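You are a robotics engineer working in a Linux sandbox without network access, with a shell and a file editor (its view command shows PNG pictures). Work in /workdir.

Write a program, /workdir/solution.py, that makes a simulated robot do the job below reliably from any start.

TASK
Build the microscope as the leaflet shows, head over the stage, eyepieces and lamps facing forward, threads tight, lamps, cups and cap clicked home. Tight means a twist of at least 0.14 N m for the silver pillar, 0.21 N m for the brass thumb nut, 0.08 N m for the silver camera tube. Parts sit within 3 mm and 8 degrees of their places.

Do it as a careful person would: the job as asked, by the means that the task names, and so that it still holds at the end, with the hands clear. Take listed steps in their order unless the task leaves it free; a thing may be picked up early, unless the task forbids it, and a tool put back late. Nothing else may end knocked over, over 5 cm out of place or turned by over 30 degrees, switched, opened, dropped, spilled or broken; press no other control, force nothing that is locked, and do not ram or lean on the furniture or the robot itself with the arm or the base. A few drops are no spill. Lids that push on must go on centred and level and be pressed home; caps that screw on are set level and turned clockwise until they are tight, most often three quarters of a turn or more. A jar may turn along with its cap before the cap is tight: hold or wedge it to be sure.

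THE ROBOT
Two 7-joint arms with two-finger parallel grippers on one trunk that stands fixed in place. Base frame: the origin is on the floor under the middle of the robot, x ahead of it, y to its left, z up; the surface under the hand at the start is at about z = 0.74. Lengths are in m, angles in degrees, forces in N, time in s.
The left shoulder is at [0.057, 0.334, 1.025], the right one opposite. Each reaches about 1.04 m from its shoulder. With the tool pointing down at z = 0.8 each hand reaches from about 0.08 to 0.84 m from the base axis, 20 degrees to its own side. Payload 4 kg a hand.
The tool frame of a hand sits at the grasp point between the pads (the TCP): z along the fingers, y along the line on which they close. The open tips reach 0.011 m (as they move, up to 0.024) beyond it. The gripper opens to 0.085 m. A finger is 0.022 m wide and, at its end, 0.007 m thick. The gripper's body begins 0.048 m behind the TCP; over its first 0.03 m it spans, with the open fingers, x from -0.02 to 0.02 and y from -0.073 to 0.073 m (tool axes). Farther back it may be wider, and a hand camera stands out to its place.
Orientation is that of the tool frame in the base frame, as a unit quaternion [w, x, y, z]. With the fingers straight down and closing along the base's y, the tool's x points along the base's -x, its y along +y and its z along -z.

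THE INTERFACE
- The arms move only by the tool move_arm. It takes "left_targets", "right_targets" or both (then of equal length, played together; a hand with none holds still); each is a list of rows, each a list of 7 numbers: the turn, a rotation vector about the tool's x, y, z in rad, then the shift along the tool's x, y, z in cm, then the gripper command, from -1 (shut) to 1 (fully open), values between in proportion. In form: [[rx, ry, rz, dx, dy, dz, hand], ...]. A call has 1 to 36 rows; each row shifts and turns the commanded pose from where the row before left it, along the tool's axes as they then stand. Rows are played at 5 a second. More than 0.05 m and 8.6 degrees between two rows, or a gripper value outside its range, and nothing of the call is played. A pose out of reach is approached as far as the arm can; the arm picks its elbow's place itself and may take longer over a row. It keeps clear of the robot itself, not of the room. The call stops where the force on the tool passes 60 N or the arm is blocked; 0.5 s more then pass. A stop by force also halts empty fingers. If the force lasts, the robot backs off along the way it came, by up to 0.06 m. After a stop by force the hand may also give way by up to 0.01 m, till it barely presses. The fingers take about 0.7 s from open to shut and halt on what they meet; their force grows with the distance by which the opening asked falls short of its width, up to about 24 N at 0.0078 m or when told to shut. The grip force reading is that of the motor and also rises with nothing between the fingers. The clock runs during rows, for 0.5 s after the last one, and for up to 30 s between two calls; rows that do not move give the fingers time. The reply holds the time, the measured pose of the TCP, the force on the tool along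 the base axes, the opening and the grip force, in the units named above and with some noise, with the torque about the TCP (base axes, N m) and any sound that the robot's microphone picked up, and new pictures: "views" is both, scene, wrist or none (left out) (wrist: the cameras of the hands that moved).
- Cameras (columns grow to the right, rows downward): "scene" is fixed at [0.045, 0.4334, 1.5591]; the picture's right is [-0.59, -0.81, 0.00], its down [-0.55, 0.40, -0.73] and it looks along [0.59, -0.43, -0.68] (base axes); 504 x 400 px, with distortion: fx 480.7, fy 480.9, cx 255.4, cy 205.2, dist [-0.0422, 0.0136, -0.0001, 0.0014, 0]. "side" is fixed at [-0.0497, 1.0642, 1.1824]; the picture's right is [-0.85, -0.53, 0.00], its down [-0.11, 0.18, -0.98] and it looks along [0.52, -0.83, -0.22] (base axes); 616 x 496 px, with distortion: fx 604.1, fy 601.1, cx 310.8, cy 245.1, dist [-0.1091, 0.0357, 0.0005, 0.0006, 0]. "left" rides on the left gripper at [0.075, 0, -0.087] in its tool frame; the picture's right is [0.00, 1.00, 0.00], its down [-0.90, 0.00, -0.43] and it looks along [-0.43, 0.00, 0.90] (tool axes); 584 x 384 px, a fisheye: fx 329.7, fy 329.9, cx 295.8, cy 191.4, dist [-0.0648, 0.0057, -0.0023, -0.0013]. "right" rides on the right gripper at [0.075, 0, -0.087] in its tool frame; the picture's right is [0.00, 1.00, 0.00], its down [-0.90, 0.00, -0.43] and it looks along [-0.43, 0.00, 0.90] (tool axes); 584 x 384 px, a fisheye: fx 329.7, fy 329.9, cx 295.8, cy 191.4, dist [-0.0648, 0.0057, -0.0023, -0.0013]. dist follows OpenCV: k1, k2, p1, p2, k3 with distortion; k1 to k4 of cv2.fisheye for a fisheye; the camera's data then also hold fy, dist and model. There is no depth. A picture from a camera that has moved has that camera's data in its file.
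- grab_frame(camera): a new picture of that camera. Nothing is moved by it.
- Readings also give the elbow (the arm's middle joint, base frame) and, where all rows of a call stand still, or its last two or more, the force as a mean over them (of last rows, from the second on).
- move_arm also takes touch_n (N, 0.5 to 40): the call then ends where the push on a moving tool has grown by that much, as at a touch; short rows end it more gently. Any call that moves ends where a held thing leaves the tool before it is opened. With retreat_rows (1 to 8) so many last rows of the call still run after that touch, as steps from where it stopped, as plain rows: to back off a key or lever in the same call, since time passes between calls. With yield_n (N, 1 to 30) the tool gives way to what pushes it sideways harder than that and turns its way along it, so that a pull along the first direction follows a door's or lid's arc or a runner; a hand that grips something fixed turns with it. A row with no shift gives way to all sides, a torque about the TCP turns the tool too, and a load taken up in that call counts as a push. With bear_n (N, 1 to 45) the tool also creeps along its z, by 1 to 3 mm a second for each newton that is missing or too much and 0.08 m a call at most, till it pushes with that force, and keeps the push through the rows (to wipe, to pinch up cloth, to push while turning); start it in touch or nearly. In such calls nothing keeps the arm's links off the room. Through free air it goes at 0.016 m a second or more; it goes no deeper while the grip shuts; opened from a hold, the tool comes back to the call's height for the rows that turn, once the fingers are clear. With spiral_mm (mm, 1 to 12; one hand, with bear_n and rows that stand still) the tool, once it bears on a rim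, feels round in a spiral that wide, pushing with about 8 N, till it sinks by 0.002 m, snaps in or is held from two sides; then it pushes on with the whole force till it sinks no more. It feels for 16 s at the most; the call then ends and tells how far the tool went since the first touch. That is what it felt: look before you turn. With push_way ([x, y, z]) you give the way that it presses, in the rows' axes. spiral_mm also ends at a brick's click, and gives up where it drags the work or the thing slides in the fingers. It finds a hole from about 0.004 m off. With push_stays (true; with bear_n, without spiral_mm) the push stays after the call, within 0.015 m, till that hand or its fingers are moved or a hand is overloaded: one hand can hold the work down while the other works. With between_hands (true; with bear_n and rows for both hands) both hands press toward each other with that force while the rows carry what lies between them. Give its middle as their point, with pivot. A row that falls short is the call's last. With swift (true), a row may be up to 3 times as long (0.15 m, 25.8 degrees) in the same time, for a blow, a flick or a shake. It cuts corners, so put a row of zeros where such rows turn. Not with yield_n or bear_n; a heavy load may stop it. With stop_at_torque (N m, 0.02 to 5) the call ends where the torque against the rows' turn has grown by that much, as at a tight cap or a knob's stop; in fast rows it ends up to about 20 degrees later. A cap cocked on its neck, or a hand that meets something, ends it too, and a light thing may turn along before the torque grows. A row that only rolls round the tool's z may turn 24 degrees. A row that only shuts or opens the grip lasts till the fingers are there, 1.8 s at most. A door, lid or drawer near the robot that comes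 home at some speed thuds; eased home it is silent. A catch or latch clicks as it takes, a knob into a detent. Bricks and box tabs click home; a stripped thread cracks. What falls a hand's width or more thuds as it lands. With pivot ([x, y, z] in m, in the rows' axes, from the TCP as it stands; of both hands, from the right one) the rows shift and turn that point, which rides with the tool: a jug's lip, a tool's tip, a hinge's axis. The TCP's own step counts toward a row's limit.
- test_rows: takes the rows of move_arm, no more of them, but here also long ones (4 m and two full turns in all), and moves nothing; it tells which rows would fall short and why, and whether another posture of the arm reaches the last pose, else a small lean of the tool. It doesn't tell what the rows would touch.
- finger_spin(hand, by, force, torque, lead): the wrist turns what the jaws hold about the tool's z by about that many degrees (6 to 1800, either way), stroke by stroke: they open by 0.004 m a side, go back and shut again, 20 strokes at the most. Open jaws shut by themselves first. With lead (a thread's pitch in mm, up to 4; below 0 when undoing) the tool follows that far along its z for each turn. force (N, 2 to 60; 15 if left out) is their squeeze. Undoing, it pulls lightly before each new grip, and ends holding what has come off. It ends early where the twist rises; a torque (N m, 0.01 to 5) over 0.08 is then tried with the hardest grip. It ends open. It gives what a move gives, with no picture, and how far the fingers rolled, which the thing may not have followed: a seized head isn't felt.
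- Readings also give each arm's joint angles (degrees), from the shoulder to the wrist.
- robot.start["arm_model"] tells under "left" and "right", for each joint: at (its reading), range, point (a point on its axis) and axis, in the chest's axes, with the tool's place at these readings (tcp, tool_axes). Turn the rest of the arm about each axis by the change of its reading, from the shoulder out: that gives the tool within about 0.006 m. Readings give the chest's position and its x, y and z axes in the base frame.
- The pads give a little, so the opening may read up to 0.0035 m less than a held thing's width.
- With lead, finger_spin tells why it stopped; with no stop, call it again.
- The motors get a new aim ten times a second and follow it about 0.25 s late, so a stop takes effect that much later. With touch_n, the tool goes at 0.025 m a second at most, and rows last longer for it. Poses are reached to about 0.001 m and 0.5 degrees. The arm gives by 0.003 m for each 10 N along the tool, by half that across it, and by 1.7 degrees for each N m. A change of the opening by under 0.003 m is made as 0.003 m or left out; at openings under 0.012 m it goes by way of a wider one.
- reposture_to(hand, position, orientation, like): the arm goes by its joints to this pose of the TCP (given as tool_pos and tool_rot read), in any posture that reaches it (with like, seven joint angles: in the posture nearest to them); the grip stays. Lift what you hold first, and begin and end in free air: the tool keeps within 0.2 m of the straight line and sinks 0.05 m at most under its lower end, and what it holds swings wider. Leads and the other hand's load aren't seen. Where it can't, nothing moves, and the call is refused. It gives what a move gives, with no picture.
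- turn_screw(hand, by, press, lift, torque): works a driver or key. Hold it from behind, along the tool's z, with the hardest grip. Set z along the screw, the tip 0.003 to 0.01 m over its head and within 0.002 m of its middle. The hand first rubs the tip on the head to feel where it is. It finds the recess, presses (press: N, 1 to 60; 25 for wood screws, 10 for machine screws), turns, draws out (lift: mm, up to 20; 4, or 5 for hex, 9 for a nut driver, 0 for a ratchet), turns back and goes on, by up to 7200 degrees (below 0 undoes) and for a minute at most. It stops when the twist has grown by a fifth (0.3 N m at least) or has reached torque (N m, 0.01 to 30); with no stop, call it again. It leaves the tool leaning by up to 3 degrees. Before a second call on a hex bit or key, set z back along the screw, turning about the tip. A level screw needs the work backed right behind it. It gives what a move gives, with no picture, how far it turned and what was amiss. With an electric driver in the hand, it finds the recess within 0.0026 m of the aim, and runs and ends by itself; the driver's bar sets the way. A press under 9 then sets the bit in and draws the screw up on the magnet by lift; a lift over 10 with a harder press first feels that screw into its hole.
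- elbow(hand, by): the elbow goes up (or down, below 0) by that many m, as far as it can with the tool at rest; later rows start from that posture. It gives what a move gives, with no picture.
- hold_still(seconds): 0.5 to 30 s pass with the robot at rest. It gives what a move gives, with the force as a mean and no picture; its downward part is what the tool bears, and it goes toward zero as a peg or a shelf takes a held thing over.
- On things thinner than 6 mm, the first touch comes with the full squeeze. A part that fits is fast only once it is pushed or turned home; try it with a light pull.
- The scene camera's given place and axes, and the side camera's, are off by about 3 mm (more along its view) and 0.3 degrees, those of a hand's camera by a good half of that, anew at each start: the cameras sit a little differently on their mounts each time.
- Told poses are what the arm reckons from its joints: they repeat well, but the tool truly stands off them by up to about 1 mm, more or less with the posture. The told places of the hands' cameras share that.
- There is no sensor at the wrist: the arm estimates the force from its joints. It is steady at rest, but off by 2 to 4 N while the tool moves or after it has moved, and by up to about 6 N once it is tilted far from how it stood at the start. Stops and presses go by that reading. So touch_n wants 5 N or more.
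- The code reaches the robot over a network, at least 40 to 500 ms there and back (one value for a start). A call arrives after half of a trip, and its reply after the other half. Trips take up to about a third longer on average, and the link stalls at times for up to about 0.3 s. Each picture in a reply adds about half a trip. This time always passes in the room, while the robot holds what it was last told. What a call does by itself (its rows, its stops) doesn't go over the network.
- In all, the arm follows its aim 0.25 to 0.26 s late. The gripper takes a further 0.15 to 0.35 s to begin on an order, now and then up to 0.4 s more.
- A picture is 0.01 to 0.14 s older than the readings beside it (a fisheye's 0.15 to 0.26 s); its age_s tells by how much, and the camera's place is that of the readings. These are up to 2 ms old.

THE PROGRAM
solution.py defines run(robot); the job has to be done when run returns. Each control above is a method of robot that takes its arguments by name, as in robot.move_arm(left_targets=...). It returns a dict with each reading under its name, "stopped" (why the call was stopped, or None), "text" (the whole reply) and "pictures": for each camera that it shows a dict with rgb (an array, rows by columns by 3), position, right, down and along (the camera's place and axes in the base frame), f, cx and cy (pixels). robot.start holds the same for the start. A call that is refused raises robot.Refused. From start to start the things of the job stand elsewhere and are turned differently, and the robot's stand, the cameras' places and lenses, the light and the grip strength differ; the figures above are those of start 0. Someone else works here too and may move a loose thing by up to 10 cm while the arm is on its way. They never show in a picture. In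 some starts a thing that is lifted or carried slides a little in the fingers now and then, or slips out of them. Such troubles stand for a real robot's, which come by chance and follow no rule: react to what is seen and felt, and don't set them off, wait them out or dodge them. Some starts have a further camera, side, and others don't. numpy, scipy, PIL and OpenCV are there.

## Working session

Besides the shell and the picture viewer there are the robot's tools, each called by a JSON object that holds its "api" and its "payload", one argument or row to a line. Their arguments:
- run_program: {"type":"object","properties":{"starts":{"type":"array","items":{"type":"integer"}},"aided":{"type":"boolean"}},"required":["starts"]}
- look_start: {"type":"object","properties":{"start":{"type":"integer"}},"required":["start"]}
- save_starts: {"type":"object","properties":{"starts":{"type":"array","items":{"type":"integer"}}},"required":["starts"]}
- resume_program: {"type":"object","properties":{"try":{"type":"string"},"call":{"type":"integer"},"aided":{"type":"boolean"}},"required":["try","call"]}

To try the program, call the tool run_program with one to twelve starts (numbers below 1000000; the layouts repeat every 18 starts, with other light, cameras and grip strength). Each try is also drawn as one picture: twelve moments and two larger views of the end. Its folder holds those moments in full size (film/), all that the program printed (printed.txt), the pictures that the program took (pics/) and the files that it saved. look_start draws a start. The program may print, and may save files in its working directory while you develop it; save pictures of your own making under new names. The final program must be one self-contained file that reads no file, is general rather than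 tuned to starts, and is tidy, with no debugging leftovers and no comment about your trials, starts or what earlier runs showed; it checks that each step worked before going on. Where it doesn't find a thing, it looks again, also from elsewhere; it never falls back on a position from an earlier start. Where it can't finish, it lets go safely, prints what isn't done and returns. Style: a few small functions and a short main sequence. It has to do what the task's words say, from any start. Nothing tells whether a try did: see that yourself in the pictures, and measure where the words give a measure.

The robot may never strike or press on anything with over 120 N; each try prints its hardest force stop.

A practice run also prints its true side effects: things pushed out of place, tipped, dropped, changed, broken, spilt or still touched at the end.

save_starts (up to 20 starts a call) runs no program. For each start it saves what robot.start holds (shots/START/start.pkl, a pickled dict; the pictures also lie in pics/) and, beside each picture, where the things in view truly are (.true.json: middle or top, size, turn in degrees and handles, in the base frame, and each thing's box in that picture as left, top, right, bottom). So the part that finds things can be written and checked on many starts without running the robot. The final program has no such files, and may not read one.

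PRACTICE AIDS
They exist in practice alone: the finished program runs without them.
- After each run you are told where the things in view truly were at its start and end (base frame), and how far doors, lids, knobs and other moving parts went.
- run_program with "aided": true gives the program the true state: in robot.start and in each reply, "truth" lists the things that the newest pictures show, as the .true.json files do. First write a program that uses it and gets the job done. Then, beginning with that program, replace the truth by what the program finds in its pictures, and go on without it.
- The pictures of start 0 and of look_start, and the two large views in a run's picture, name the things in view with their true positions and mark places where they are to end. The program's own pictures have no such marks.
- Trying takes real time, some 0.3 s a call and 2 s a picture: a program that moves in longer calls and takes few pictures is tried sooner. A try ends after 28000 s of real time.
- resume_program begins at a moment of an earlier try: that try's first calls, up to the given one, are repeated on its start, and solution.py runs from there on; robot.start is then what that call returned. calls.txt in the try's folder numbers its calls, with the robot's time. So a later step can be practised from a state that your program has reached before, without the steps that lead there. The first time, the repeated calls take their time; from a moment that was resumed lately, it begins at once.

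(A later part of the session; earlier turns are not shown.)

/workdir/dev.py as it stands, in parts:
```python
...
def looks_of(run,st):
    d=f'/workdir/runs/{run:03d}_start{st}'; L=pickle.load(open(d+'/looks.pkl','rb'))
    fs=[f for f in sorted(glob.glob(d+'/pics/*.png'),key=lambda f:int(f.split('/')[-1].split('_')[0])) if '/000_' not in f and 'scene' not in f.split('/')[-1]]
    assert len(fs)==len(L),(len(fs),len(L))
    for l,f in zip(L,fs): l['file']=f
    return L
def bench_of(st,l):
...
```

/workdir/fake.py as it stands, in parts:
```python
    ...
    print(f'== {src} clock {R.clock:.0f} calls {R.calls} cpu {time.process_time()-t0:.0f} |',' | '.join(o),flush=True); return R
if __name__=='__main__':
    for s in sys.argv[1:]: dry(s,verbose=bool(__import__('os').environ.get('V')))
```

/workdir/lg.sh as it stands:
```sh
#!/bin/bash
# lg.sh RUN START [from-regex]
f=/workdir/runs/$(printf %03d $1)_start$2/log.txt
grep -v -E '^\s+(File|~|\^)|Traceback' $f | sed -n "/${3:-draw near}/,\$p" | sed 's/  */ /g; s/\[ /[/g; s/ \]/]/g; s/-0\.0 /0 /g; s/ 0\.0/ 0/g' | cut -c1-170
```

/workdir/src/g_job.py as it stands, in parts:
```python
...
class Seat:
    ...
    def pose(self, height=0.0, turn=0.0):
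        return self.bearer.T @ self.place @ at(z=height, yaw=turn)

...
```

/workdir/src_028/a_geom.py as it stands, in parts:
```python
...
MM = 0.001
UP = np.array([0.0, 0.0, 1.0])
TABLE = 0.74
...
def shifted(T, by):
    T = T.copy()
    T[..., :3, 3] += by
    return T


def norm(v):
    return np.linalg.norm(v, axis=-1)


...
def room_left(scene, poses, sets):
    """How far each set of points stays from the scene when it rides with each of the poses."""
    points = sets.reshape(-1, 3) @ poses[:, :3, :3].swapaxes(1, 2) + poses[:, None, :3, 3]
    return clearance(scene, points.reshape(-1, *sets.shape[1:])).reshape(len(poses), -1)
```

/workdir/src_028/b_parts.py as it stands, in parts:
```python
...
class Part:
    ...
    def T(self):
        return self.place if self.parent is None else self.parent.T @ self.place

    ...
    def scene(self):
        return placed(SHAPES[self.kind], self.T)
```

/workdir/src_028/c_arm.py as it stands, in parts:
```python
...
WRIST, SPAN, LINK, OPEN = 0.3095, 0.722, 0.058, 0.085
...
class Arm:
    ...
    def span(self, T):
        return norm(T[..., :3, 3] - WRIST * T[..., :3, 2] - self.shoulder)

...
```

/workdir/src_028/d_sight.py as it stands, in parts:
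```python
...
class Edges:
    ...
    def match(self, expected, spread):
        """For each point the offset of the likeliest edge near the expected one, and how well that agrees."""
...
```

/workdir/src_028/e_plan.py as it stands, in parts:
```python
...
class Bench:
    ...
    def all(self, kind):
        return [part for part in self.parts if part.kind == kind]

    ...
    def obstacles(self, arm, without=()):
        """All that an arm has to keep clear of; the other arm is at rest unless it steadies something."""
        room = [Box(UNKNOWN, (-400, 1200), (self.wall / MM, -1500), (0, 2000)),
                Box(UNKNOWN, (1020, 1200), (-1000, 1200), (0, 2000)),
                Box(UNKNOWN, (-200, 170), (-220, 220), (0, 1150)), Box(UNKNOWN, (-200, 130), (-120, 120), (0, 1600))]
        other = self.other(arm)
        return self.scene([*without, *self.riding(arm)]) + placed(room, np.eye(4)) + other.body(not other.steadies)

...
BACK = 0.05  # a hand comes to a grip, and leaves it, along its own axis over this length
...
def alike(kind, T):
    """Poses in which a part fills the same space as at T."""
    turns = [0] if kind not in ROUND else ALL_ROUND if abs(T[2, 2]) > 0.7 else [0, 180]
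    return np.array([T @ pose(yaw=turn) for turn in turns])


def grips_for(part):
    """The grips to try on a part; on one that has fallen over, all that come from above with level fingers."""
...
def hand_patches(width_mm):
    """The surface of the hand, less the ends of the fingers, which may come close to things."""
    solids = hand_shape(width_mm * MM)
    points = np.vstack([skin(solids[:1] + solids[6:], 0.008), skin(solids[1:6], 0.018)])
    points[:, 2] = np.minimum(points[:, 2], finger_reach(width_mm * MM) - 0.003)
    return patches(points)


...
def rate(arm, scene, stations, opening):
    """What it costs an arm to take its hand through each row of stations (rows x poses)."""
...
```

{"api": "run_program", "payload": {
  "starts": [119,120,121,122,123,124,125,126,127,128],
  "aided": true
}}

```text
start 119: the program ran to its end; ended at 5311 s after 2525 calls; force stops 0; side effects: none; picture: runs/028_start119/film.png
truly, at the start (base frame, m): microscope base middle [0.625, -0.059, 0.761], turned -90.0 degrees; black stage plate middle [0.61, -0.245, 0.759], turned -78.0 degrees; stage clip middle [0.68, -0.215, 0.768], turned -78.0 degrees; stage clip middle [0.691, -0.264, 0.768], turned -78.0 degrees; blue spacer sleeve middle [0.872, 0.155, 0.787], turned -105.0 degrees; red thrust ring middle [0.625, -0.318, 0.758], turned -78.0 degrees; focus arm middle [0.53, 0.122, 0.765], turned -88.0 degrees; steel washer middle [0.64, -0.387, 0.757], turned -78.0 degrees; microscope head middle [0.633, 0.23, 0.818], turned 0.0 degrees; green eyepiece camera middle [0.94, -0.39, 0.766], turned -33.0 degrees; eyepiece middle [0.76, -0.477, 0.765], turned 129.0 degrees; eyepiece middle [0.488, -0.287, 0.765], turned 148.0 degrees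; spot lamp middle [0.713, -0.32, 0.805], turned -78.0 degrees; spot lamp middle [0.725, -0.379, 0.805], turned -78.0 degrees; silver pillar middle [0.777, 0.142, 0.837], turned -75.0 degrees; brass thumb nut middle [0.452, -0.449, 0.747], turned 162.0 degrees
truly, at the end (base frame, m): microscope base middle [0.571, -0.058, 0.761], turned -91.0 degrees; black stage plate middle [0.53, -0.057, 0.765], turned 2.0 degrees; stage clip middle [0.559, -0.036, 0.766], turned -95.0 degrees; stage clip middle [0.559, -0.078, 0.766], turned -91.0 degrees; blue spacer sleeve middle [0.646, -0.059, 0.817], turned -168.0 degrees; red thrust ring middle [0.645, -0.059, 0.867], turned -163.0 degrees; focus arm middle [0.582, -0.059, 0.893], turned -90.0 degrees; steel washer middle [0.645, -0.06, 0.92], turned -69.0 degrees; microscope head middle [0.521, -0.059, 0.918], turned -93.0 degrees; green eyepiece camera middle [0.54, -0.059, 1.012], turned 40.0 degrees; eyepiece middle [0.49, -0.089, 0.991], turned 127.0 degrees; eyepiece middle [0.493, -0.025, 0.991], turned -159.0 degrees; spot lamp middle [0.561, 0.007, 0.804], turned -87.0 degrees; spot lamp middle [0.559, -0.123, 0.804], turned -96.0 degrees; silver pillar middle [0.645, -0.059, 0.859], turned -117.0 degrees; brass thumb nut middle [0.645, -0.059, 0.928], turned 38.0 degrees
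Stopped, because the head does not stay over the stage. Not done: fitting the plate, fitting the clip, fitting the clip, fitting the pillar, fitting the lamp, fitting the lamp, fitting the sleeve, fitting the ring, fitting the focus arm, fitting the washer, fitting the nut, fitting the cap, fitting the head, fitting the tube, fitting the camera, fitting the eyepiece, fitting the eyepiece, fitting the cup, fitting the cup, the last check.

start 120: the program ran to its end; ended at 2624 s after 1126 calls; force stops 0; side effects: none; picture: runs/028_start120/film.png
truly, at the start (base frame, m): microscope base middle [0.592, -0.094, 0.761], turned -87.0 degrees; black stage plate middle [0.658, -0.252, 0.759], turned -90.0 degrees; stage clip middle [0.734, -0.237, 0.768], turned -90.0 degrees; stage clip middle [0.734, -0.287, 0.768], turned -90.0 degrees; blue spacer sleeve middle [0.703, 0.176, 0.787], turned -121.0 degrees; red thrust ring middle [0.658, -0.327, 0.758], turned -90.0 degrees; focus arm middle [0.61, 0.055, 0.765], turned -90.0 degrees; steel washer middle [0.658, -0.397, 0.757], turned -90.0 degrees; microscope head middle [0.828, 0.128, 0.818], turned 8.0 degrees; green eyepiece camera middle [0.835, -0.501, 0.766], turned -112.0 degrees; eyepiece middle [0.678, -0.492, 0.765], turned -110.0 degrees; eyepiece middle [0.573, -0.587, 0.765], turned -142.0 degrees; spot lamp middle [0.743, -0.347, 0.805], turned -90.0 degrees; spot lamp middle [0.743, -0.407, 0.805], turned -90.0 degrees; silver pillar middle [0.772, 0.0, 0.837], turned -100.0 degrees; brass thumb nut middle [0.469, -0.248, 0.747], turned 134.0 degrees
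truly, at the end (base frame, m): microscope base middle [0.592, -0.094, 0.761], turned -87.0 degrees; black stage plate middle [0.552, -0.096, 0.765], turned -12.0 degrees; stage clip middle [0.58, -0.075, 0.766], turned -86.0 degrees; stage clip middle [0.581, -0.115, 0.766], turned -87.0 degrees; blue spacer sleeve middle [0.667, -0.091, 0.817], turned -117.0 degrees; red thrust ring middle [0.668, -0.091, 0.867], turned -85.0 degrees; focus arm middle [0.604, -0.094, 0.893], turned -87.0 degrees; steel washer middle [0.668, -0.091, 0.92], turned -101.0 degrees; microscope head middle [0.544, -0.097, 0.918], turned -86.0 degrees; green eyepiece camera middle [0.563, -0.095, 1.012], turned -4.0 degrees; eyepiece middle [0.512, -0.067, 0.991], turned 87.0 degrees; eyepiece middle [0.517, -0.131, 0.991], turned 113.0 degrees; spot lamp middle [0.579, -0.029, 0.804], turned -88.0 degrees; spot lamp middle [0.586, -0.16, 0.804], turned -89.0 degrees; silver pillar middle [0.667, -0.091, 0.859], turned -52.0 degrees; brass thumb nut middle [0.667, -0.091, 0.928], turned -26.0 degrees
The microscope is built.

start 121: the program did not end by itself; ended at 772 s after 367 calls; force stops 0; side effects: none; picture: runs/028_start121/film.png
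truly, at the start (base frame, m): microscope base middle [0.624, 0.064, 0.761], turned -91.0 degrees; black stage plate middle [0.589, -0.144, 0.759], turned -90.0 degrees; stage clip middle [0.664, -0.13, 0.768], turned -90.0 degrees; stage clip middle [0.664, -0.18, 0.768], turned -90.0 degrees; blue spacer sleeve middle [0.854, 0.396, 0.787], turned 44.0 degrees; red thrust ring middle [0.588, -0.219, 0.758], turned -90.0 degrees; focus arm middle [0.579, 0.314, 0.765], turned -123.0 degrees; steel washer middle [0.587, -0.289, 0.757], turned -90.0 degrees; microscope head middle [0.654, 0.503, 0.818], turned -53.0 degrees; green eyepiece camera middle [0.374, 0.015, 0.766], turned -25.0 degrees; eyepiece middle [0.484, 0.198, 0.765], turned -9.0 degrees; eyepiece middle [0.342, -0.133, 0.765], turned -60.0 degrees; spot lamp middle [0.673, -0.24, 0.805], turned -90.0 degrees; spot lamp middle [0.672, -0.3, 0.805], turned -90.0 degrees; silver pillar middle [0.748, 0.217, 0.837], turned -120.0 degrees; brass thumb nut middle [0.87, -0.246, 0.747], turned -132.0 degrees
truly, at the end (base frame, m): microscope base middle [0.568, 0.065, 0.761], turned -90.0 degrees; black stage plate middle [0.528, 0.065, 0.765], turned -96.0 degrees; stage clip middle [0.642, -0.155, 0.753], turned 24.0 degrees; stage clip middle [0.663, -0.18, 0.768], turned -90.0 degrees; blue spacer sleeve middle [0.854, 0.396, 0.787], turned 44.0 degrees; red thrust ring middle [0.588, -0.219, 0.758], turned -90.0 degrees; focus arm middle [0.579, 0.314, 0.765], turned -123.0 degrees; steel washer middle [0.587, -0.289, 0.757], turned -90.0 degrees; microscope head middle [0.654, 0.503, 0.818], turned -53.0 degrees; green eyepiece camera middle [0.374, 0.015, 0.766], turned -25.0 degrees;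 eyepiece middle [0.48, -0.181, 0.765], turned 20.0 degrees; eyepiece middle [0.342, -0.133, 0.765], turned -60.0 degrees; spot lamp middle [0.673, -0.24, 0.805], turned -90.0 degrees; spot lamp middle [0.672, -0.3, 0.805], turned -90.0 degrees; silver pillar middle [0.748, 0.217, 0.837], turned -120.0 degrees; brass thumb nut middle [0.87, -0.246, 0.747], turned -132.0 degrees

start 122: the program ran to its end; ended at 660 s after 407 calls; force stops 0; side effects: none; picture: runs/028_start122/film.png
truly, at the start (base frame, m): microscope base middle [0.577, 0.1, 0.761], turned -93.0 degrees; black stage plate middle [0.617, -0.096, 0.759], turned -81.0 degrees; stage clip middle [0.689, -0.07, 0.768], turned -81.0 degrees; stage clip middle [0.697, -0.119, 0.768], turned -81.0 degrees; blue spacer sleeve middle [0.677, 0.312, 0.787], turned -171.0 degrees; red thrust ring middle [0.628, -0.17, 0.758], turned -81.0 degrees; focus arm middle [0.554, 0.26, 0.765], turned -91.0 degrees; steel washer middle [0.639, -0.24, 0.757], turned -81.0 degrees; microscope head middle [0.651, 0.424, 0.818], turned -51.0 degrees; green eyepiece camera middle [0.529, -0.225, 0.766], turned 24.0 degrees; eyepiece middle [0.607, -0.345, 0.765], turned -108.0 degrees; eyepiece middle [0.761, -0.363, 0.765], turned 21.0 degrees; spot lamp middle [0.715, -0.177, 0.805], turned -81.0 degrees; spot lamp middle [0.724, -0.237, 0.805], turned -81.0 degrees; silver pillar middle [0.752, 0.242, 0.837], turned -86.0 degrees; brass thumb nut middle [0.796, 0.157, 0.747], turned -82.0 degrees
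truly, at the end (base frame, m): microscope base middle [0.615, 0.12, 0.761], turned -93.0 degrees; black stage plate middle [0.582, -0.042, 0.748], turned -60.0 degrees; stage clip middle [0.689, -0.07, 0.768], turned -81.0 degrees; stage clip middle [0.697, -0.119, 0.768], turned -81.0 degrees; blue spacer sleeve middle [0.677, 0.312, 0.787], turned -171.0 degrees; red thrust ring middle [0.628, -0.17, 0.758], turned -81.0 degrees; focus arm middle [0.554, 0.26, 0.765], turned -91.0 degrees; steel washer middle [0.639, -0.24, 0.757], turned -81.0 degrees; microscope head middle [0.651, 0.424, 0.818], turned -51.0 degrees; green eyepiece camera middle [0.529, -0.225, 0.766], turned 24.0 degrees; eyepiece middle [0.607, -0.345, 0.765], turned -108.0 degrees; eyepiece middle [0.761, -0.363, 0.765], turned 21.0 degrees; spot lamp middle [0.715, -0.177, 0.805], turned -81.0 degrees; spot lamp middle [0.724, -0.237, 0.805], turned -81.0 degrees; silver pillar middle [0.752, 0.242, 0.837], turned -86.0 degrees; brass thumb nut middle [0.796, 0.157, 0.747], turned -82.0 degrees
Stopped, because no hand can take the focus arm where it is. Not done: fitting the plate, fitting the clip, fitting the clip, fitting the pillar, fitting the lamp, fitting the lamp, fitting the sleeve, fitting the ring, fitting the focus arm, fitting the washer, fitting the nut, fitting the cap, fitting the head, fitting the tube, fitting the camera, fitting the eyepiece, fitting the eyepiece, fitting the cup, fitting the cup, the last check.

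start 123: the program ran to its end; ended at 4280 s after 1981 calls; force stops 1, the hardest at 60 N; side effects: none; picture: runs/028_start123/film.png
truly, at the start (base frame, m): microscope base middle [0.618, 0.08, 0.761], turned -90.0 degrees; black stage plate middle [0.657, -0.099, 0.759], turned -88.0 degrees; stage clip middle [0.731, -0.081, 0.768], turned -88.0 degrees; stage clip middle [0.733, -0.131, 0.768], turned -88.0 degrees; blue spacer sleeve middle [0.796, 0.154, 0.787], turned -93.0 degrees; red thrust ring middle [0.659, -0.174, 0.758], turned -88.0 degrees; focus arm middle [0.553, 0.254, 0.765], turned -79.0 degrees; steel washer middle [0.662, -0.244, 0.757], turned -88.0 degrees; microscope head middle [0.494, 0.371, 0.818], turned 90.0 degrees; green eyepiece camera middle [0.544, -0.177, 0.766], turned -42.0 degrees; eyepiece middle [0.42, 0.001, 0.765], turned -53.0 degrees; eyepiece middle [0.787, 0.003, 0.765], turned 172.0 degrees; spot lamp middle [0.745, -0.19, 0.805], turned -88.0 degrees; spot lamp middle [0.747, -0.25, 0.805], turned -88.0 degrees; silver pillar middle [0.724, 0.271, 0.837], turned -75.0 degrees; brass thumb nut middle [0.409, -0.197, 0.747], turned -51.0 degrees
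truly, at the end (base frame, m): microscope base middle [0.554, 0.08, 0.761], turned -89.0 degrees; black stage plate middle [0.514, 0.08, 0.765], turned -15.0 degrees; stage clip middle [0.726, -0.084, 0.763], turned -83.0 degrees; stage clip middle [0.543, 0.06, 0.766], turned -89.0 degrees; blue spacer sleeve middle [0.629, 0.082, 0.817], turned -123.0 degrees; red thrust ring middle [0.63, 0.082, 0.867], turned -91.0 degrees; focus arm middle [0.565, 0.081, 0.893], turned -89.0 degrees; steel washer middle [0.63, 0.082, 0.92], turned -156.0 degrees; microscope head middle [0.506, 0.08, 0.918], turned -88.0 degrees; green eyepiece camera middle [0.525, 0.081, 1.012], turned -85.0 degrees; eyepiece middle [0.477, 0.048, 0.991], turned -101.0 degrees; eyepiece middle [0.804, -0.035, 0.755], turned -3.0 degrees; spot lamp middle [0.543, 0.146, 0.804], turned -90.0 degrees; spot lamp middle [0.546, 0.014, 0.804], turned -89.0 degrees; silver pillar middle [0.629, 0.082, 0.859], turned -118.0 degrees; brass thumb nut middle [0.629, 0.082, 0.928], turned -155.0 degrees
The microscope is built.

start 124: the program ran to its end; ended at 375 s after 215 calls; force stops 0; side effects: none; picture: runs/028_start124/film.png
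truly, at the start (base frame, m): microscope base middle [0.603, 0.042, 0.761], turned -88.0 degrees; black stage plate middle [0.667, -0.122, 0.759], turned -89.0 degrees; stage clip middle [0.742, -0.105, 0.768], turned -89.0 degrees; stage clip middle [0.743, -0.155, 0.768], turned -89.0 degrees; blue spacer sleeve middle [0.789, -0.022, 0.787], turned 112.0 degrees; red thrust ring middle [0.669, -0.197, 0.758], turned -89.0 degrees; focus arm middle [0.641, 0.253, 0.765], turned -93.0 degrees; steel washer middle [0.67, -0.267, 0.757], turned -89.0 degrees; microscope head middle [0.46, 0.319, 0.818], turned 135.0 degrees; green eyepiece camera middle [0.574, -0.192, 0.766], turned -125.0 degrees; eyepiece middle [0.568, -0.34, 0.765], turned -61.0 degrees; eyepiece middle [0.527, -0.427, 0.765], turned 112.0 degrees; spot lamp middle [0.754, -0.215, 0.805], turned -89.0 degrees; spot lamp middle [0.755, -0.275, 0.805], turned -89.0 degrees; silver pillar middle [0.781, 0.188, 0.837], turned -91.0 degrees; brass thumb nut middle [0.431, -0.101, 0.747], turned 49.0 degrees
truly, at the end (base frame, m): microscope base middle [0.565, 0.043, 0.761], turned -87.0 degrees; black stage plate middle [0.667, -0.122, 0.759], turned -89.0 degrees; stage clip middle [0.742, -0.105, 0.768], turned -89.0 degrees; stage clip middle [0.743, -0.155, 0.768], turned -89.0 degrees; blue spacer sleeve middle [0.789, -0.022, 0.787], turned 112.0 degrees; red thrust ring middle [0.669, -0.197, 0.758], turned -89.0 degrees; focus arm middle [0.641, 0.253, 0.765], turned -93.0 degrees; steel washer middle [0.67, -0.267, 0.757], turned -89.0 degrees; microscope head middle [0.46, 0.319, 0.818], turned 135.0 degrees; green eyepiece camera middle [0.574, -0.192, 0.766], turned -125.0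 degrees; eyepiece middle [0.568, -0.34, 0.765], turned -61.0 degrees; eyepiece middle [0.527, -0.427, 0.765], turned 112.0 degrees; spot lamp middle [0.754, -0.215, 0.805], turned -89.0 degrees; spot lamp middle [0.755, -0.275, 0.805], turned -89.0 degrees; silver pillar middle [0.781, 0.188, 0.837], turned -91.0 degrees; brass thumb nut middle [0.431, -0.101, 0.747], turned 49.0 degrees
Stopped, because no hand can take the tube where it is. Not done: fitting the plate, fitting the clip, fitting the clip, fitting the pillar, fitting the lamp, fitting the lamp, fitting the sleeve, fitting the ring, fitting the focus arm, fitting the washer, fitting the nut, fitting the cap, fitting the head, fitting the tube, fitting the camera, fitting the eyepiece, fitting the eyepiece, fitting the cup, fitting the cup, the last check.

start 125: the program did not end by itself; ended at 622 s after 302 calls; force stops 0; side effects: none; picture: runs/028_start125/film.png
truly, at the start (base frame, m): microscope base middle [0.597, -0.003, 0.761], turned -95.0 degrees; black stage plate middle [0.673, -0.203, 0.759], turned -89.0 degrees; stage clip middle [0.748, -0.187, 0.768], turned -89.0 degrees; stage clip middle [0.748, -0.237, 0.768], turned -89.0 degrees; blue spacer sleeve middle [0.683, 0.162, 0.787], turned -47.0 degrees; red thrust ring middle [0.674, -0.278, 0.758], turned -89.0 degrees; focus arm middle [0.481, 0.211, 0.765], turned 72.0 degrees; steel washer middle [0.675, -0.348, 0.757], turned -89.0 degrees; microscope head middle [0.659, 0.359, 0.818], turned -49.0 degrees; green eyepiece camera middle [0.574, -0.272, 0.766], turned 54.0 degrees; eyepiece middle [0.744, -0.461, 0.765], turned 177.0 degrees; eyepiece middle [0.469, -0.442, 0.765], turned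 -170.0 degrees; spot lamp middle [0.759, -0.297, 0.805], turned -89.0 degrees; spot lamp middle [0.76, -0.357, 0.805], turned -89.0 degrees; silver pillar middle [0.819, 0.158, 0.837], turned -86.0 degrees; brass thumb nut middle [0.582, -0.493, 0.747], turned 107.0 degrees
truly, at the end (base frame, m): microscope base middle [0.545, 0.0, 0.761], turned -97.0 degrees; black stage plate middle [0.505, 0.005, 0.765], turned 8.0 degrees; stage clip middle [0.724, -0.184, 0.753], turned -105.0 degrees; stage clip middle [0.748, -0.237, 0.768], turned -89.0 degrees; blue spacer sleeve middle [0.683, 0.162, 0.787], turned -47.0 degrees; red thrust ring middle [0.674, -0.278, 0.758], turned -89.0 degrees; focus arm middle [0.481, 0.211, 0.765], turned 72.0 degrees; steel washer middle [0.675, -0.348, 0.757], turned -89.0 degrees; microscope head middle [0.659, 0.359, 0.818], turned -49.0 degrees; green eyepiece camera middle [0.574, -0.272, 0.766], turned 54.0 degrees; eyepiece middle [0.744, -0.461, 0.765], turned 177.0 degrees; eyepiece middle [0.469, -0.442, 0.765], turned -170.0 degrees; spot lamp middle [0.759, -0.297, 0.805], turned -89.0 degrees; spot lamp middle [0.76, -0.357, 0.805], turned -89.0 degrees; silver pillar middle [0.819, 0.158, 0.837], turned -86.0 degrees; brass thumb nut middle [0.582, -0.493, 0.747], turned 107.0 degrees

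start 126: the program did not end by itself; ended at 478 s after 235 calls; force stops 0; side effects: none; picture: runs/028_start126/film.png
truly, at the start (base frame, m): microscope base middle [0.501, -0.031, 0.761], turned 93.0 degrees; black stage plate middle [0.65, -0.223, 0.759], turned -71.0 degrees; stage clip middle [0.716, -0.184, 0.768], turned -71.0 degrees; stage clip middle [0.732, -0.232, 0.768], turned -71.0 degrees; blue spacer sleeve middle [0.744, 0.355, 0.787], turned 81.0 degrees; red thrust ring middle [0.674, -0.294, 0.758], turned -71.0 degrees; focus arm middle [0.608, 0.17, 0.765], turned 76.0 degrees; steel washer middle [0.696, -0.36, 0.757], turned -71.0 degrees; microscope head middle [0.588, 0.334, 0.818], turned 48.0 degrees; green eyepiece camera middle [0.5, -0.282, 0.766], turned 91.0 degrees; eyepiece middle [0.734, -0.087, 0.765], turned 110.0 degrees; eyepiece middle [0.542, -0.188, 0.765], turned 4.0 degrees; spot lamp middle [0.76, -0.285, 0.805], turned -71.0 degrees; spot lamp middle [0.78, -0.342, 0.805], turned -71.0 degrees; silver pillar middle [0.704, 0.032, 0.837], turned -125.0 degrees; brass thumb nut middle [0.565, -0.395, 0.747], turned 177.0 degrees
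truly, at the end (base frame, m): microscope base middle [0.501, -0.031, 0.761], turned 93.0 degrees; black stage plate middle [0.541, -0.03, 0.765], turned -4.0 degrees; stage clip middle [0.712, -0.188, 0.763], turned -65.0 degrees; stage clip middle [0.732, -0.232, 0.768], turned -71.0 degrees; blue spacer sleeve middle [0.744, 0.355, 0.787], turned 81.0 degrees; red thrust ring middle [0.674, -0.294, 0.758], turned -71.0 degrees; focus arm middle [0.608, 0.17, 0.765], turned 76.0 degrees; steel washer middle [0.696, -0.36, 0.757], turned -71.0 degrees; microscope head middle [0.588, 0.334, 0.818], turned 48.0 degrees; green eyepiece camera middle [0.5, -0.282, 0.766], turned 91.0 degrees; eyepiece middle [0.734, -0.087, 0.765], turned 110.0 degrees; eyepiece middle [0.502, -0.224, 0.765], turned 2.0 degrees; spot lamp middle [0.76, -0.285, 0.805], turned -71.0 degrees; spot lamp middle [0.78, -0.342, 0.805], turned -71.0 degrees; silver pillar middle [0.704, 0.032, 0.837], turned -125.0 degrees; brass thumb nut middle [0.565, -0.395, 0.747], turned 177.0 degrees

start 127: the program ran to its end; ended at 2201 s after 995 calls; force stops 0; side effects: none; picture: runs/028_start127/film.png
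truly, at the start (base frame, m): microscope base middle [0.633, -0.082, 0.761], turned -88.0 degrees; black stage plate middle [0.652, -0.241, 0.759], turned -95.0 degrees; stage clip middle [0.728, -0.232, 0.768], turned -95.0 degrees; stage clip middle [0.724, -0.282, 0.768], turned -95.0 degrees; blue spacer sleeve middle [0.65, 0.203, 0.787], turned 1.0 degrees; red thrust ring middle [0.646, -0.316, 0.758], turned -95.0 degrees; focus arm middle [0.538, 0.099, 0.765], turned -105.0 degrees; steel washer middle [0.64, -0.385, 0.757], turned -95.0 degrees; microscope head middle [0.712, 0.324, 0.818], turned -105.0 degrees; green eyepiece camera middle [0.481, -0.286, 0.766], turned 138.0 degrees; eyepiece middle [0.557, -0.458, 0.765], turned -97.0 degrees; eyepiece middle [0.466, -0.137, 0.765], turned -163.0 degrees; spot lamp middle [0.729, -0.343, 0.805], turned -95.0 degrees; spot lamp middle [0.723, -0.403, 0.805], turned -95.0 degrees; silver pillar middle [0.738, 0.074, 0.837], turned -71.0 degrees; brass thumb nut middle [0.454, -0.193, 0.747], turned -75.0 degrees
truly, at the end (base frame, m): microscope base middle [0.584, -0.085, 0.761], turned -89.0 degrees; black stage plate middle [0.544, -0.086, 0.765], turned -14.0 degrees; stage clip middle [0.573, -0.065, 0.766], turned -90.0 degrees; stage clip middle [0.573, -0.105, 0.766], turned -87.0 degrees; blue spacer sleeve middle [0.66, -0.084, 0.817], turned -15.0 degrees; red thrust ring middle [0.66, -0.084, 0.867], turned -76.0 degrees; focus arm middle [0.596, -0.085, 0.893], turned -89.0 degrees; steel washer middle [0.66, -0.083, 0.92], turned 23.0 degrees; microscope head middle [0.537, -0.086, 0.918], turned -89.0 degrees; green eyepiece camera middle [0.556, -0.085, 1.012], turned 79.0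 degrees; eyepiece middle [0.507, -0.118, 0.991], turned 153.0 degrees; eyepiece middle [0.506, -0.054, 0.991], turned 148.0 degrees; spot lamp middle [0.573, -0.019, 0.804], turned -90.0 degrees; spot lamp middle [0.576, -0.151, 0.804], turned -89.0 degrees; silver pillar middle [0.659, -0.084, 0.859], turned -86.0 degrees; brass thumb nut middle [0.659, -0.084, 0.928], turned 91.0 degrees
The microscope is built.

start 128: the program ran to its end; ended at 2891 s after 1255 calls; force stops 0; side effects: none; picture: runs/028_start128/film.png
truly, at the start (base frame, m): microscope base middle [0.606, 0.093, 0.761], turned -89.0 degrees; black stage plate middle [0.642, -0.125, 0.759], turned -78.0 degrees; stage clip middle [0.713, -0.094, 0.768], turned -78.0 degrees; stage clip middle [0.723, -0.143, 0.768], turned -78.0 degrees; blue spacer sleeve middle [0.791, 0.332, 0.787], turned 92.0 degrees; red thrust ring middle [0.658, -0.198, 0.758], turned -78.0 degrees; focus arm middle [0.597, 0.242, 0.765], turned -86.0 degrees; steel washer middle [0.673, -0.267, 0.757], turned -78.0 degrees; microscope head middle [0.627, 0.383, 0.818], turned -80.0 degrees; green eyepiece camera middle [0.455, -0.213, 0.766], turned -12.0 degrees; eyepiece middle [0.796, 0.072, 0.765], turned 19.0 degrees; eyepiece middle [0.831, -0.234, 0.765], turned 114.0 degrees; spot lamp middle [0.745, -0.2, 0.805], turned -78.0 degrees; spot lamp middle [0.758, -0.258, 0.805], turned -78.0 degrees; silver pillar middle [0.779, 0.21, 0.837], turned -79.0 degrees; brass thumb nut middle [0.525, -0.049, 0.747], turned 158.0 degrees
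truly, at the end (base frame, m): microscope base middle [0.49, 0.091, 0.761], turned -87.0 degrees; black stage plate middle [0.451, 0.09, 0.765], turned 33.0 degrees; stage clip middle [0.477, 0.111, 0.766], turned -87.0 degrees; stage clip middle [0.479, 0.071, 0.766], turned -86.0 degrees; blue spacer sleeve middle [0.565, 0.095, 0.817], turned 49.0 degrees; red thrust ring middle [0.565, 0.095, 0.867], turned -82.0 degrees; focus arm middle [0.502, 0.092, 0.893], turned -87.0 degrees; steel washer middle [0.565, 0.095, 0.92], turned -45.0 degrees; microscope head middle [0.443, 0.09, 0.918], turned -87.0 degrees; green eyepiece camera middle [0.461, 0.091, 1.012], turned -69.0 degrees; eyepiece middle [0.411, 0.12, 0.991], turned 134.0 degrees; eyepiece middle [0.414, 0.056, 0.991], turned -105.0 degrees; spot lamp middle [0.477, 0.157, 0.804], turned -88.0 degrees; spot lamp middle [0.483, 0.025, 0.804], turned -88.0 degrees; silver pillar middle [0.565, 0.095, 0.859], turned -164.0 degrees; brass thumb nut middle [0.565, 0.095, 0.928], turned 19.0 degrees
The microscope is built.
```

```bash
cd /workdir; for s in 121 125 126; do echo == $s; tail -3 runs/028_start$s/printed.txt | cut -c1-300; tail -4 runs/028_start$s/log.txt | cut -c1-160; ls runs/028_start$s | tr '\n' ' '; done; grep -h -o 'wall [0-9]* cpu [0-9]*' runs/028_start119/log.txt | tail -1;  grep -h -o 'wall [0-9]* cpu [0-9]*' runs/028_start127/log.txt | tail -1
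```

```text
== 121
768    TRUTH[66] clip loose [-20  25 -15  84 114]
768    TRUTH[66] clip loose [1 0 0 0 0]
772    TRUTH[67] clip loose [-20  25 -15  84 114]
772    TRUTH[67] clip loose [1 0 0 0 0]
calls.txt film film.png log.txt pics printed.txt solution.py == 125
618    TRUTH[53] clip loose [-24  53 -16  84 -15]
618    TRUTH[53] clip loose [ 0  0 -1  0  1]
621    TRUTH[54] clip loose [-24  53 -16  84 -15]
621    TRUTH[54] clip loose [ 0  0 -1  0  1]
calls.txt film film.png log.txt pics printed.txt solution.py == 126
403    TRUTH[32] clip loose [0 0 0 0 0]
408    TRUTH[33] clip loose [-20  44  -5  39   6]
408    TRUTH[33] clip loose [0 0 0 0 0]
408    found[33] clip 0.16 [622. -64. 748.] tilt 62 (0.25 55/222 -0.25)
calls.txt film film.png log.txt pics printed.txt solution.py wall 6371 cpu 666
wall 3249 cpu 244
```

```bash
cd /workdir && cat > s2.py <<'E'
import sys,glob,re
run=int(sys.argv[1])
for d in [f'runs/{run:03d}_start{s}' for s in sys.argv[2:]] or sorted(glob.glob(f'runs/{run:03d}_start*')):
    out=[]
    for l in open(d+'/log.txt'):
        l=re.sub(r'\s+',' ',re.sub(r'\(wall.*','',l).strip()).replace('[ ','[').replace('.]',']').replace('. ',' '); t,_,r=l.partition(' ')
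        if r.startswith(('DROP','SKEW','LOST')): out.append(f'\n {t} '+r.replace('after rows ',''))
        elif r.startswith('TROUBLE'): s=r[8:].replace('a part slipped out of the','slip').replace('the ','')[:34]; out.append('!'+s) if out[-1:]!=['!'+s] else 0
        elif r.startswith('found'): m=re.match(r'found\[(\d+)\] [a-z ]+ (\S+) (\[.*\]) tilt (\d+)',r); out.append(f'f{m[1]}:{m[2]}/{m[4]}')
        elif r.startswith('to ['): out.append('>'+r.split('tilt ')[1])
        elif r.startswith('seated') and out and out[-1]!='ok': out.append('ok')
        elif 'Error' in l: out.append(l)
    print('==',d.split('start')[1],*out)
E
python3 s2.py 28; tail -2 runs/028_start126/calls.txt | cut -c1-200
```

```text
== 119 >0 
 231 DROP plate 8 !slip right hand f29:1.13/0 !slip right hand f38:1.08/0 
 395 SKEW clip [-1.4 0.5 0 ] ok 
 522 SKEW pillar [-1.8 -0.6 0 ] ok 
 1171 DROP ring 9 !slip right hand f97:0.97/14 ok 
 2187 DROP eyepiece 3 !slip right hand f148:1.14/0 ok 
 2368 DROP eyepiece 8 !slip right hand f161:0.93/89 ok 
 2619 SKEW cup [1.1 -0.2 0 ] ok !head does not stay over stage f201:0.97/0 !head does not stay over stage f229:0.97/0 !head does not stay over stage f247:0.98/0 f265:0.96/0 !head does not stay over stage f288:0.96/0 !head does not stay over stage
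== 120 
 173 DROP head 7 >0 f24:0.68/82 
 305 SKEW plate [1.5 1 0 ] ok 
 762 SKEW sleeve [-1.5 -0.5 0 ] ok 
 872 DROP focus arm 5 !focus arm does not go home ok 
 1094 SKEW washer [-1.4 0.5 0 ] ok 
 1472 DROP cap 5 !slip right hand f88:1.10/0 ok >0 ok !right arm finds no free way >0 ok 
 2244 SKEW eyepiece [1.9 -0.7 0 ] ok 
 2301 DROP cup 8 !slip right hand f135:0.71/0 ok 
 2501 SKEW cup [-1.3 0.1 0 ] ok
== 121 >0 >0 
 334 DROP plate 6 !slip right hand f32:1.12/0 !slip right hand f40:1.13/0 ok !slip right hand f52:0.46/84 f55:-0.16/84
== 122 >0 
 229 DROP plate 9 !slip right hand f29:0.96/10 !base is not where it was f39:0.61/0 !no hand can take focus arm where i 
 436 LOST plate !no hand can take focus arm where i 
 506 LOST clip !no hand can take focus arm where i 
 576 LOST clip !no hand can take focus arm where i 
 647 LOST pillar
== 123 
 158 SKEW eyepiece [2.1 -0.1 0 ] >0 
 241 DROP tube 7 >0 !slip left hand f29:0.83/0 f37:0.77/0 >0 ok 
 612 DROP clip 4 !slip right hand f52:0.22/84 f55:0.26/84 f68:0.68/147 !right arm was held up: stopped in  !no hand can take clip where it is 
 906 LOST clip ok 
 978 SKEW pillar [1.7 -0.3 0 ] ok 
 1176 SKEW lamp [1.1 -0.2 0 ] ok !right arm was held up: stopped in  ok 
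 1412 DROP ring 9 !slip right hand f99:1.16/0 ok 
 1556 SKEW focus arm [-2 0.8 0 ] ok 
 1644 DROP washer 6 !slip right hand f115:1.28/0 ok 
 2511 SKEW eyepiece [1.9 1 0 ] !slip right hand f158:0.88/89 !no hand can take eyepiece where it 
 2923 LOST eyepiece ok 
 3037 DROP cup 9 !slip right hand f186:0.86/0 !cup does not go home 
 3901 LOST cup 
 3994 DROP cup 6 !slip right hand f238:0.93/75 f249:0.86/35 ok
== 124 >0 
 217 DROP tube 10 >0 !slip left hand f29:0.68/90 !no hand can take tube where it is
== 125 >0 >0 >0 
 376 SKEW plate [1.9 0.2 0 ] ok 
 421 DROP clip 10 !slip right hand f39:0.51/84 f42:0.21/147
== 126 >0 ok 
 262 DROP clip 5 !slip right hand f30:0.44/157 f33:0.16/62
== 127 
 151 SKEW nut [1.7 0.2 0 ] >0 >0 
 294 SKEW tube [-2 -0.2 0 ] >0 ok 
 875 DROP ring 5 !slip right hand f68:1.12/0 ok 
 1028 SKEW focus arm [-1.8 -0.4 0 ] ok 
 1082 DROP washer 10 !slip right hand f84:1.32/0 ok 
 1966 SKEW eyepiece [-1.8 -0.9 0 ] ok 
 2087 SKEW cup [-1.4 -0.6 0 ] ok
== 128 f22:0.53/0 
 283 SKEW tube [2 0.5 0 ] >0 ok 
 532 SKEW pillar [1.4 0.2 0 ] ok 
 732 SKEW lamp [-1.4 0.4 0 ] ok 
 851 SKEW sleeve [1 0.4 0 ] ok 
 974 DROP focus arm 8 !slip left hand f89:0.85/0 ok !washer is stuck !fingers did not close on washer as f105:0.39/0 f108:0.49/22 f123:0.45/6 f126:0.64/28 !no hand can take washer where it i 
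 1575 LOST washer 
 1609 DROP nut 7 !slip left hand f134:1.02/0 ok 
 2089 SKEW cap [-1 0.7 0 ] ok 
 2146 DROP head 6 !head does not go home ok
234 477.7 s move_arm
235 478.0 s grab_frame
```

```bash
cd /workdir && ./lg.sh 28 119 'SKEW cup' | grep -v -E ' ! |plan|press' | sed -n '1,32p' | cut -c1-130
```

```text
2619 SKEW cup [1.1 -0.2 0.]
2634 sight[174] head 0.49 0.13 : 0 -0.4 0 | 0 0 -0.1
2644 short 5.2 0.3 0.2 5.2 | -0.2 -0.3 -0.1
2648 short 5.2 -1.1 0 5.2 | 0.2 0.2 0.1
2652 short 5.0 1.5 0 5.0 | 0 0 -0.4
2656 short 4.1 -0.5 -1.4 4.1 | 0.1 -0.3 0.3
2660 short 0.4 1.0 -1.1 0.4 | -0.3 0.1 -0.1
2670 TRUTH[175] sleeve in [1 0 0 0 0]
2670 TRUTH[175] ring in [0 0 0 0 0]
2670 TRUTH[175] washer in [1 -1 1 0 0]
2670 TRUTH[175] pillar in [0 0 0 0 0]
2670 TRUTH[175] nut in [0 0 0 0 0]
2670 sight[175] cup 0.44 0.32 : -0.1 -0.4 0.2 | 0 0 -0.0
2670 cup [0.48 -0.09 1.007] -36 tilt 35 [0.43]
2670 seated 0 0 0 | 0 0 150.0
2730 sight[178] head 0.45 0.34 : 0 0.8 0 | 0 0 -0.7
2730 sight[178] head 0.45 0.34 : 0.1 0 0 | 0 0 -0.0
2730 head 1.2 2.1 0 | 0 0 -0.1 3 (wall 4150 cpu 292)
2754 TRUTH[179] base in [0 0 0 0 0]
2754 TRUTH[179] plate in [-1 1 0 0 0]
2754 TRUTH[179] clip in [0 0 0 0 1]
2754 TRUTH[179] clip in [1 0 0 0 0]
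2754 TRUTH[179] lamp in [0 -1 1 0 1]
2754 TRUTH[179] lamp in [0 0 1 0 -1]
2754 sight[179] head 0.39 0.37 : 0.3 -3.9 0 | 0 0 0.3
2757 TRUTH[180] focus arm in [1 -2 -1 0 1]
2757 TRUTH[180] head in [1 -4 -1 0 0]
2757 TRUTH[180] camera in [1 -3 -1 0 0]
2757 TRUTH[180] eyepiece in [1 -3 -1 0 0]
2757 TRUTH[180] eyepiece in [1 -3 -1 0 0]
2757 sight[180] head 0.38 0.40 : -0.3 -0.7 0 | 0 0 1.1
2767 grasp w 56.1 of 56.0 F [-1. -1.4 -0.1]
```

```bash
cd /workdir && ./lg.sh 28 119 'SKEW cup' | grep -v -E ' ! |plan|press|TRUTH|way' | sed -n '15,40p' | cut -c1-100; ./lg.sh 28 119 'STEP nut' | grep -E 'aligned|steady|focus arm|spin' | head -14 | cut -c1-110; python3 - <<'E'
from dev import *
L=looks_of(28,119)
for i in (175,178,180,181,184,185):
    l=L[i]; print(i,l['side'],[(t['name'][-8:],(np.array(t['centre'])/MM).round(1).tolist(),t['yaw']) for t in l['truth'] if t['name'] in('microscope head','microscope base','focus arm')])
E
```

```text
2757 sight[180] head 0.38 0.40 : -0.3 -0.7 0 | 0 0 1.1
2767 grasp w 56.1 of 56.0 F [-1. -1.4 -0.1]
2767 steady -0.2 1.3 0 | 0 0 -1.2
2817 sight[183] head 0.44 0.31 : 0.2 3.8 0 | 0 0 -0.3
2817 sight[183] head 0.45 0.30 : 0 0 0 | 0 0 -0.1
2817 head 1.3 2.8 0 | 0 0 -0.3 3 (wall 4242 cpu 305)
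2844 sight[184] head 0.39 0.38 : 0.4 -4.0 0 | 0 0 0.2
2847 sight[185] head 0.37 0.37 : -0.2 -0.6 0 | 0 0 0.9
2860 grasp w 56.1 of 56.0 F [0.7 -1.1 -0.1]
2860 steady 0 -0.3 0 | 0 0 -1.0
2908 sight[188] head 0.44 0.36 : -0.6 4.9 0 | 0 0 0.2
2908 sight[188] head 0.44 0.34 : 0.1 0.5 0 | 0 0 -0.9
2908 head 1.0 3.4 0 | 0 0 -0.9 3 (wall 4331 cpu 316)
2930 sight[189] head 0.38 0.39 : 1.1 -4.5 0 | 0 0 0.6
2934 sight[190] head 0.36 0.37 : -0.2 -0.2 0 | 0 0 0.9
2946 grasp w 56.1 of 56.0 F [2.3 -2.6 -1.6]
2946 steady -0.4 -0.7 0 | 0 0 -0.8
2947 TROUBLE the head does not stay over the stage
2998 sight[193] head 0.44 0.34 : -0.1 4.3 0 | 0 0 0.6
2998 sight[193] head 0.44 0.32 : 0.3 0.4 0 | 0 0 -0.7
2998 head 1.6 2.5 0 | 0 0 -0.2 3 (wall 4420 cpu 328)
3021 sight[194] head 0.38 0.21 : 0.4 0.8 0 | 0 0 -0.1
3025 sight[195] head 0.34 0.14 : -0.1 -1.4 0 | 0 0 -0.2
3025 find_again head [0.529 -0.059 0.841] (wall 4440 cpu 331)
3061 guess[198] head 0.87 [529. -60. 841.] tilt 0 (0.45 6270/12028 05)
3111 found[201] head 0.97 [529. -60. 841.] tilt 0 (0.55 8629/16177 05)
1540 spin 720.0 z 953.1
1603 spin 720.0 z 951.6
1665 spin 720.0 z 949.5
1686 spin 144.0 the twist at the wrist rose to z 948.7
1698 spin 1.0 the twist at the wrist rose to z 948.9
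1701 TRUTH[115] focus arm in [-2 6 0 0 -6]
1709 TRUTH[116] focus arm in [0 0 0 0 0]
1709 sight[116] focus arm 0.64 0.42 : 0.5 0.1 0 | 0 0 -0.3
1709 focus arm [0.645 -0.06 0.869] -164 tilt 0 [0.51 0.28 0.21]
1709 plan focus arm right cost 0.5 tilt 0 z [-0. -0. -1.] x [0.96 0.27 -0.]
1714 sight[117] focus arm 0.68 0.48 : -0.2 -0.3 0 | 0 0 0.2
1717 sight[118] focus arm 0.64 0.40 : 0.2 0.1 0 | 0 0 -0.1
1737 sight[119] focus arm 0.61 0.38 : 0 0 0 | 0 0 0.1
1737 focus arm [0.645 -0.06 0.869] 179 tilt 0 [0.46 08 07]
175 right [('ope base', [571.0, -58.0, 761.0], -91.0), ('ocus arm', [582.0, -59.0, 893.0], -90.0), ('ope head', [522.0, -59.0, 918.0], -91.0)]
178 right [('ope base', [571.0, -58.0, 761.0], -91.0), ('ocus arm', [582.0, -59.0, 893.0], -90.0), ('ope head', [522.0, -59.0, 918.0], -91.0)]
180 left [('ope base', [571.0, -58.0, 761.0], -91.0), ('ocus arm', [582.0, -59.0, 893.0], -90.0), ('ope head', [522.0, -59.0, 918.0], -91.0)]
181 left [('ope base', [571.0, -58.0, 761.0], -91.0), ('ocus arm', [582.0, -60.0, 893.0], -90.0), ('ope head', [522.0, -60.0, 918.0], -91.0)]
184 left [('ope base', [571.0, -58.0, 761.0], -91.0), ('ocus arm', [582.0, -60.0, 893.0], -90.0), ('ope head', [522.0, -60.0, 918.0], -91.0)]
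185 left [('ope base', [571.0, -58.0, 761.0], -91.0), ('ocus arm', [582.0, -60.0, 893.0], -90.0), ('ope head', [522.0, -60.0, 918.0], -91.0)]
```

```bash
cd /workdir && ./lg.sh 28 122 'DROP plate' | grep -v -E ' ! |press|way' | sed -n '8,34p' | cut -c1-120; echo; ./lg.sh 28 124 'DROP tube' | grep -v -E ' ! |press|way' | sed -n '1,16p' | cut -c1-120
```

```text
293 found[29] plate 0.96 [582. -42. 745.] tilt 10 (0.63 1971/3195 -0.10)
293 STEP plate (wall 493 cpu 83)
293 plan plate left cost 1.1 tilt 0 z [0.02 -0.18 -0.98] x [0.19 -0.97 0.18]
311 TRUTH[30] plate loose [0 0 0 0 0]
311 sight[30] plate 0.57 0.58 : 0.3 0 0 | -0.1 0 0.3
314 sight[31] plate 0.60 0.61 : 0 0.1 0 | 0 0 0.2
322 grasp w 57.6 of 58.0 F [-1.6 1.1 0.9]
330 sight[32] base 02 02 : -0.7 0.7 0 | 0 0 0.1
330 TROUBLE the base is not where it was
348 sight[33] plate 0.61 0.60 : -0.6 -0.3 -0.1 | 0 0 0.1
353 find_again base [0.537 0.102 0.74] (wall 542 cpu 84)
368 guess[36] base 1.23 [615. 120. 740.] tilt 0 (0.88 7290/12601 -0.06)
378 TRUTH[37] base in [0 0 0 0 0]
388 found[39] base 0.61 [615. 120. 740.] tilt 0 (0.85 -5281/20660 -0.06)
388 STEP plate (wall 581 cpu 91)
388 draw near 0.100 from [0.615 0.12] 177.5
388 set aside focus arm
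388 TROUBLE no hand can take the focus arm where it is
403 STEP plate (wall 592 cpu 93)
403 draw near 0.100 from [0.615 0.12] 177.5
403 set aside focus arm
403 TROUBLE no hand can take the focus arm where it is
411 STEP plate (wall 600 cpu 94)
411 draw near 0.100 from [0.615 0.12] 177.5
411 set aside focus arm
411 TROUBLE no hand can take the focus arm where it is
419 STEP plate (wall 609 cpu 96)

217 DROP tube after rows 10
219 to [480. -180. 740.] tilt 0
224 TROUBLE a part slipped out of the left hand
236 find_again tube [0.872 0.29 0.74] (wall 425 cpu 65)
254 guess[26] tube 0.86 [873. 268. 754.] tilt 90 (0.50 267/461 -0.05)
290 found[29] tube 0.68 [874. 267. 754.] tilt 90 (0.36 417/756 -0.05)
290 set aside tube
290 TROUBLE no hand can take the tube where it is
314 set aside tube
314 TROUBLE no hand can take the tube where it is
324 set aside tube
324 TROUBLE no hand can take the tube where it is
333 set aside tube
333 TROUBLE no hand can take the tube where it is
343 set aside tube
343 TROUBLE no hand can take the tube where it is
```

```bash
cd /workdir && cat > why.py <<'E'
# why.py RUN START LOOK KIND [x y z mm of which one] : why no grip
from dev import *
def bench_at(run,st,i):
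    L=looks_of(run,st); b,A=bench_of(st,L[i]); b.wall=min([-0.54]+[T[1,3]-0.13 for k,T,_,_ in L[16]['parts']])
    for a in b.arms: a.T,a.q=a.rest,a.rest_joints
    return L,b
def why(b,p):
    G=grips_for(p); S=alike(p.kind,p.T); print(p.kind,(p.T[:3,3]/MM).round(),'z',p.T[:3,2].round(2),'grips',len(G))
    for a in b.arms:
        sc=b.obstacles(a,[p]); tools=np.array([T@g.T for g in G for T in S]); gs=[g for g in G for T in S]
        st=np.stack([tools@pose(z=-BACK),tools,shifted(tools,.025*UP)],1); ok=(a.span(st)<SPAN).all(1)&((st@pose(z=-.14))[...,2,3]>TABLE+.04).all(1)
        c=rate(a,[],st,gs[0].opening); k=np.flatnonzero(np.isfinite(c)); print(' ',a.side,'span ok',ok.sum(),'kin ok',len(k),end=' ')
        if len(k):
            H=hand_patches(round(gs[0].opening/MM)); room=room_left(sc,st[k].reshape(-1,4,4),H).reshape(len(k),-1).min(1); j=k[room.argmax()]
            near=[(q.kind,round(r/MM,1)) for q in b.parts if q is not p and (r:=room_left(q.scene(),st[j],H).min())<0.004]
            print('best room',round(room.max()/MM,1),near,'tool z',tools[j][:3,2].round(2),'full',np.isfinite(rate(a,sc,st,gs[0].opening)).sum(),end='')
        print()
if __name__=='__main__':
    run,st,i=map(int,sys.argv[1:4]); L,b=bench_at(run,st,i); c=np.array(list(map(float,sys.argv[5:]))or[0,0,0])*MM
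    p=min(b.all(sys.argv[4]),key=lambda p:norm(p.T[:3,3]-c)); why(b,p); print([(q.kind,(q.T[:2,3]/MM).round().tolist()) for q in b.parts if q is not p and norm(q.T[:2,3]-p.T[:2,3])<.2 or q.kind=='leaflet'])
E
python3 why.py 28 122 -1 'focus arm'; python3 why.py 28 124 -1 tube; ./lg.sh 28 123 'SKEW eyepiece .1.9' | grep -E 'found|TROUBLE|plan|guess' | head -5;  python3 why.py 28 123 160 eyepiece 804 -35 755
```

```text
focus arm [617. 259. 740.] z [0. 0. 1.] grips 24
  right span ok 6 kin ok 6 best room -1.2 [('base', np.float64(-1.2))] tool z [ 0.5  -0.01 -0.87] full 0
  left span ok 14 kin ok 6 best room -1.2 [('base', np.float64(-1.2))] tool z [-0.26  0.01 -0.97] full 0
[('base', [615.0, 120.0]), ('head', [658.0, 429.0]), ('foot', [752.0, 242.0]), ('pillar', [752.0, 242.0]), ('sleeve', [677.0, 312.0]), ('leaflet', [845.0, 4.0])]
tube [873. 268. 754.] z [ 0.02 -1.    0.  ] grips 320
  right span ok 0 kin ok 0 
  left span ok 0 kin ok 0 
[('focus arm', [705.0, 251.0]), ('foot', [781.0, 188.0]), ('pillar', [781.0, 188.0]), ('leaflet', [840.0, -25.0])]
2516 TROUBLE a part slipped out of the right hand
2565 guess[155] eyepiece 0.86 [805. -11. 754.] tilt 89 (0.64 292/763 -0.05)
2617 found[158] eyepiece 0.88 [805. -11. 754.] tilt 89 (0.60 723/1542 -0.05)
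2617 plan head left cost 2.4 tilt 75 z [0.02 -0.97 -0.26] x [-0.01 0.26 -0.97]
2663 TROUBLE no hand can take the eyepiece where it is
eyepiece [805. -11. 754.] z [-0.05 -1.    0.01] grips 311
  right span ok 0 kin ok 0 
  left span ok 0 kin ok 0 
[('ring', [629.0, 83.0]), ('washer', [629.0, 83.0]), ('focus arm', [629.0, 83.0]), ('pillar', [629.0, 83.0]), ('sleeve', [629.0, 83.0]), ('nut', [629.0, 83.0]), ('cap', [629.0, 83.0]), ('leaflet', [844.0, 39.0])]
```

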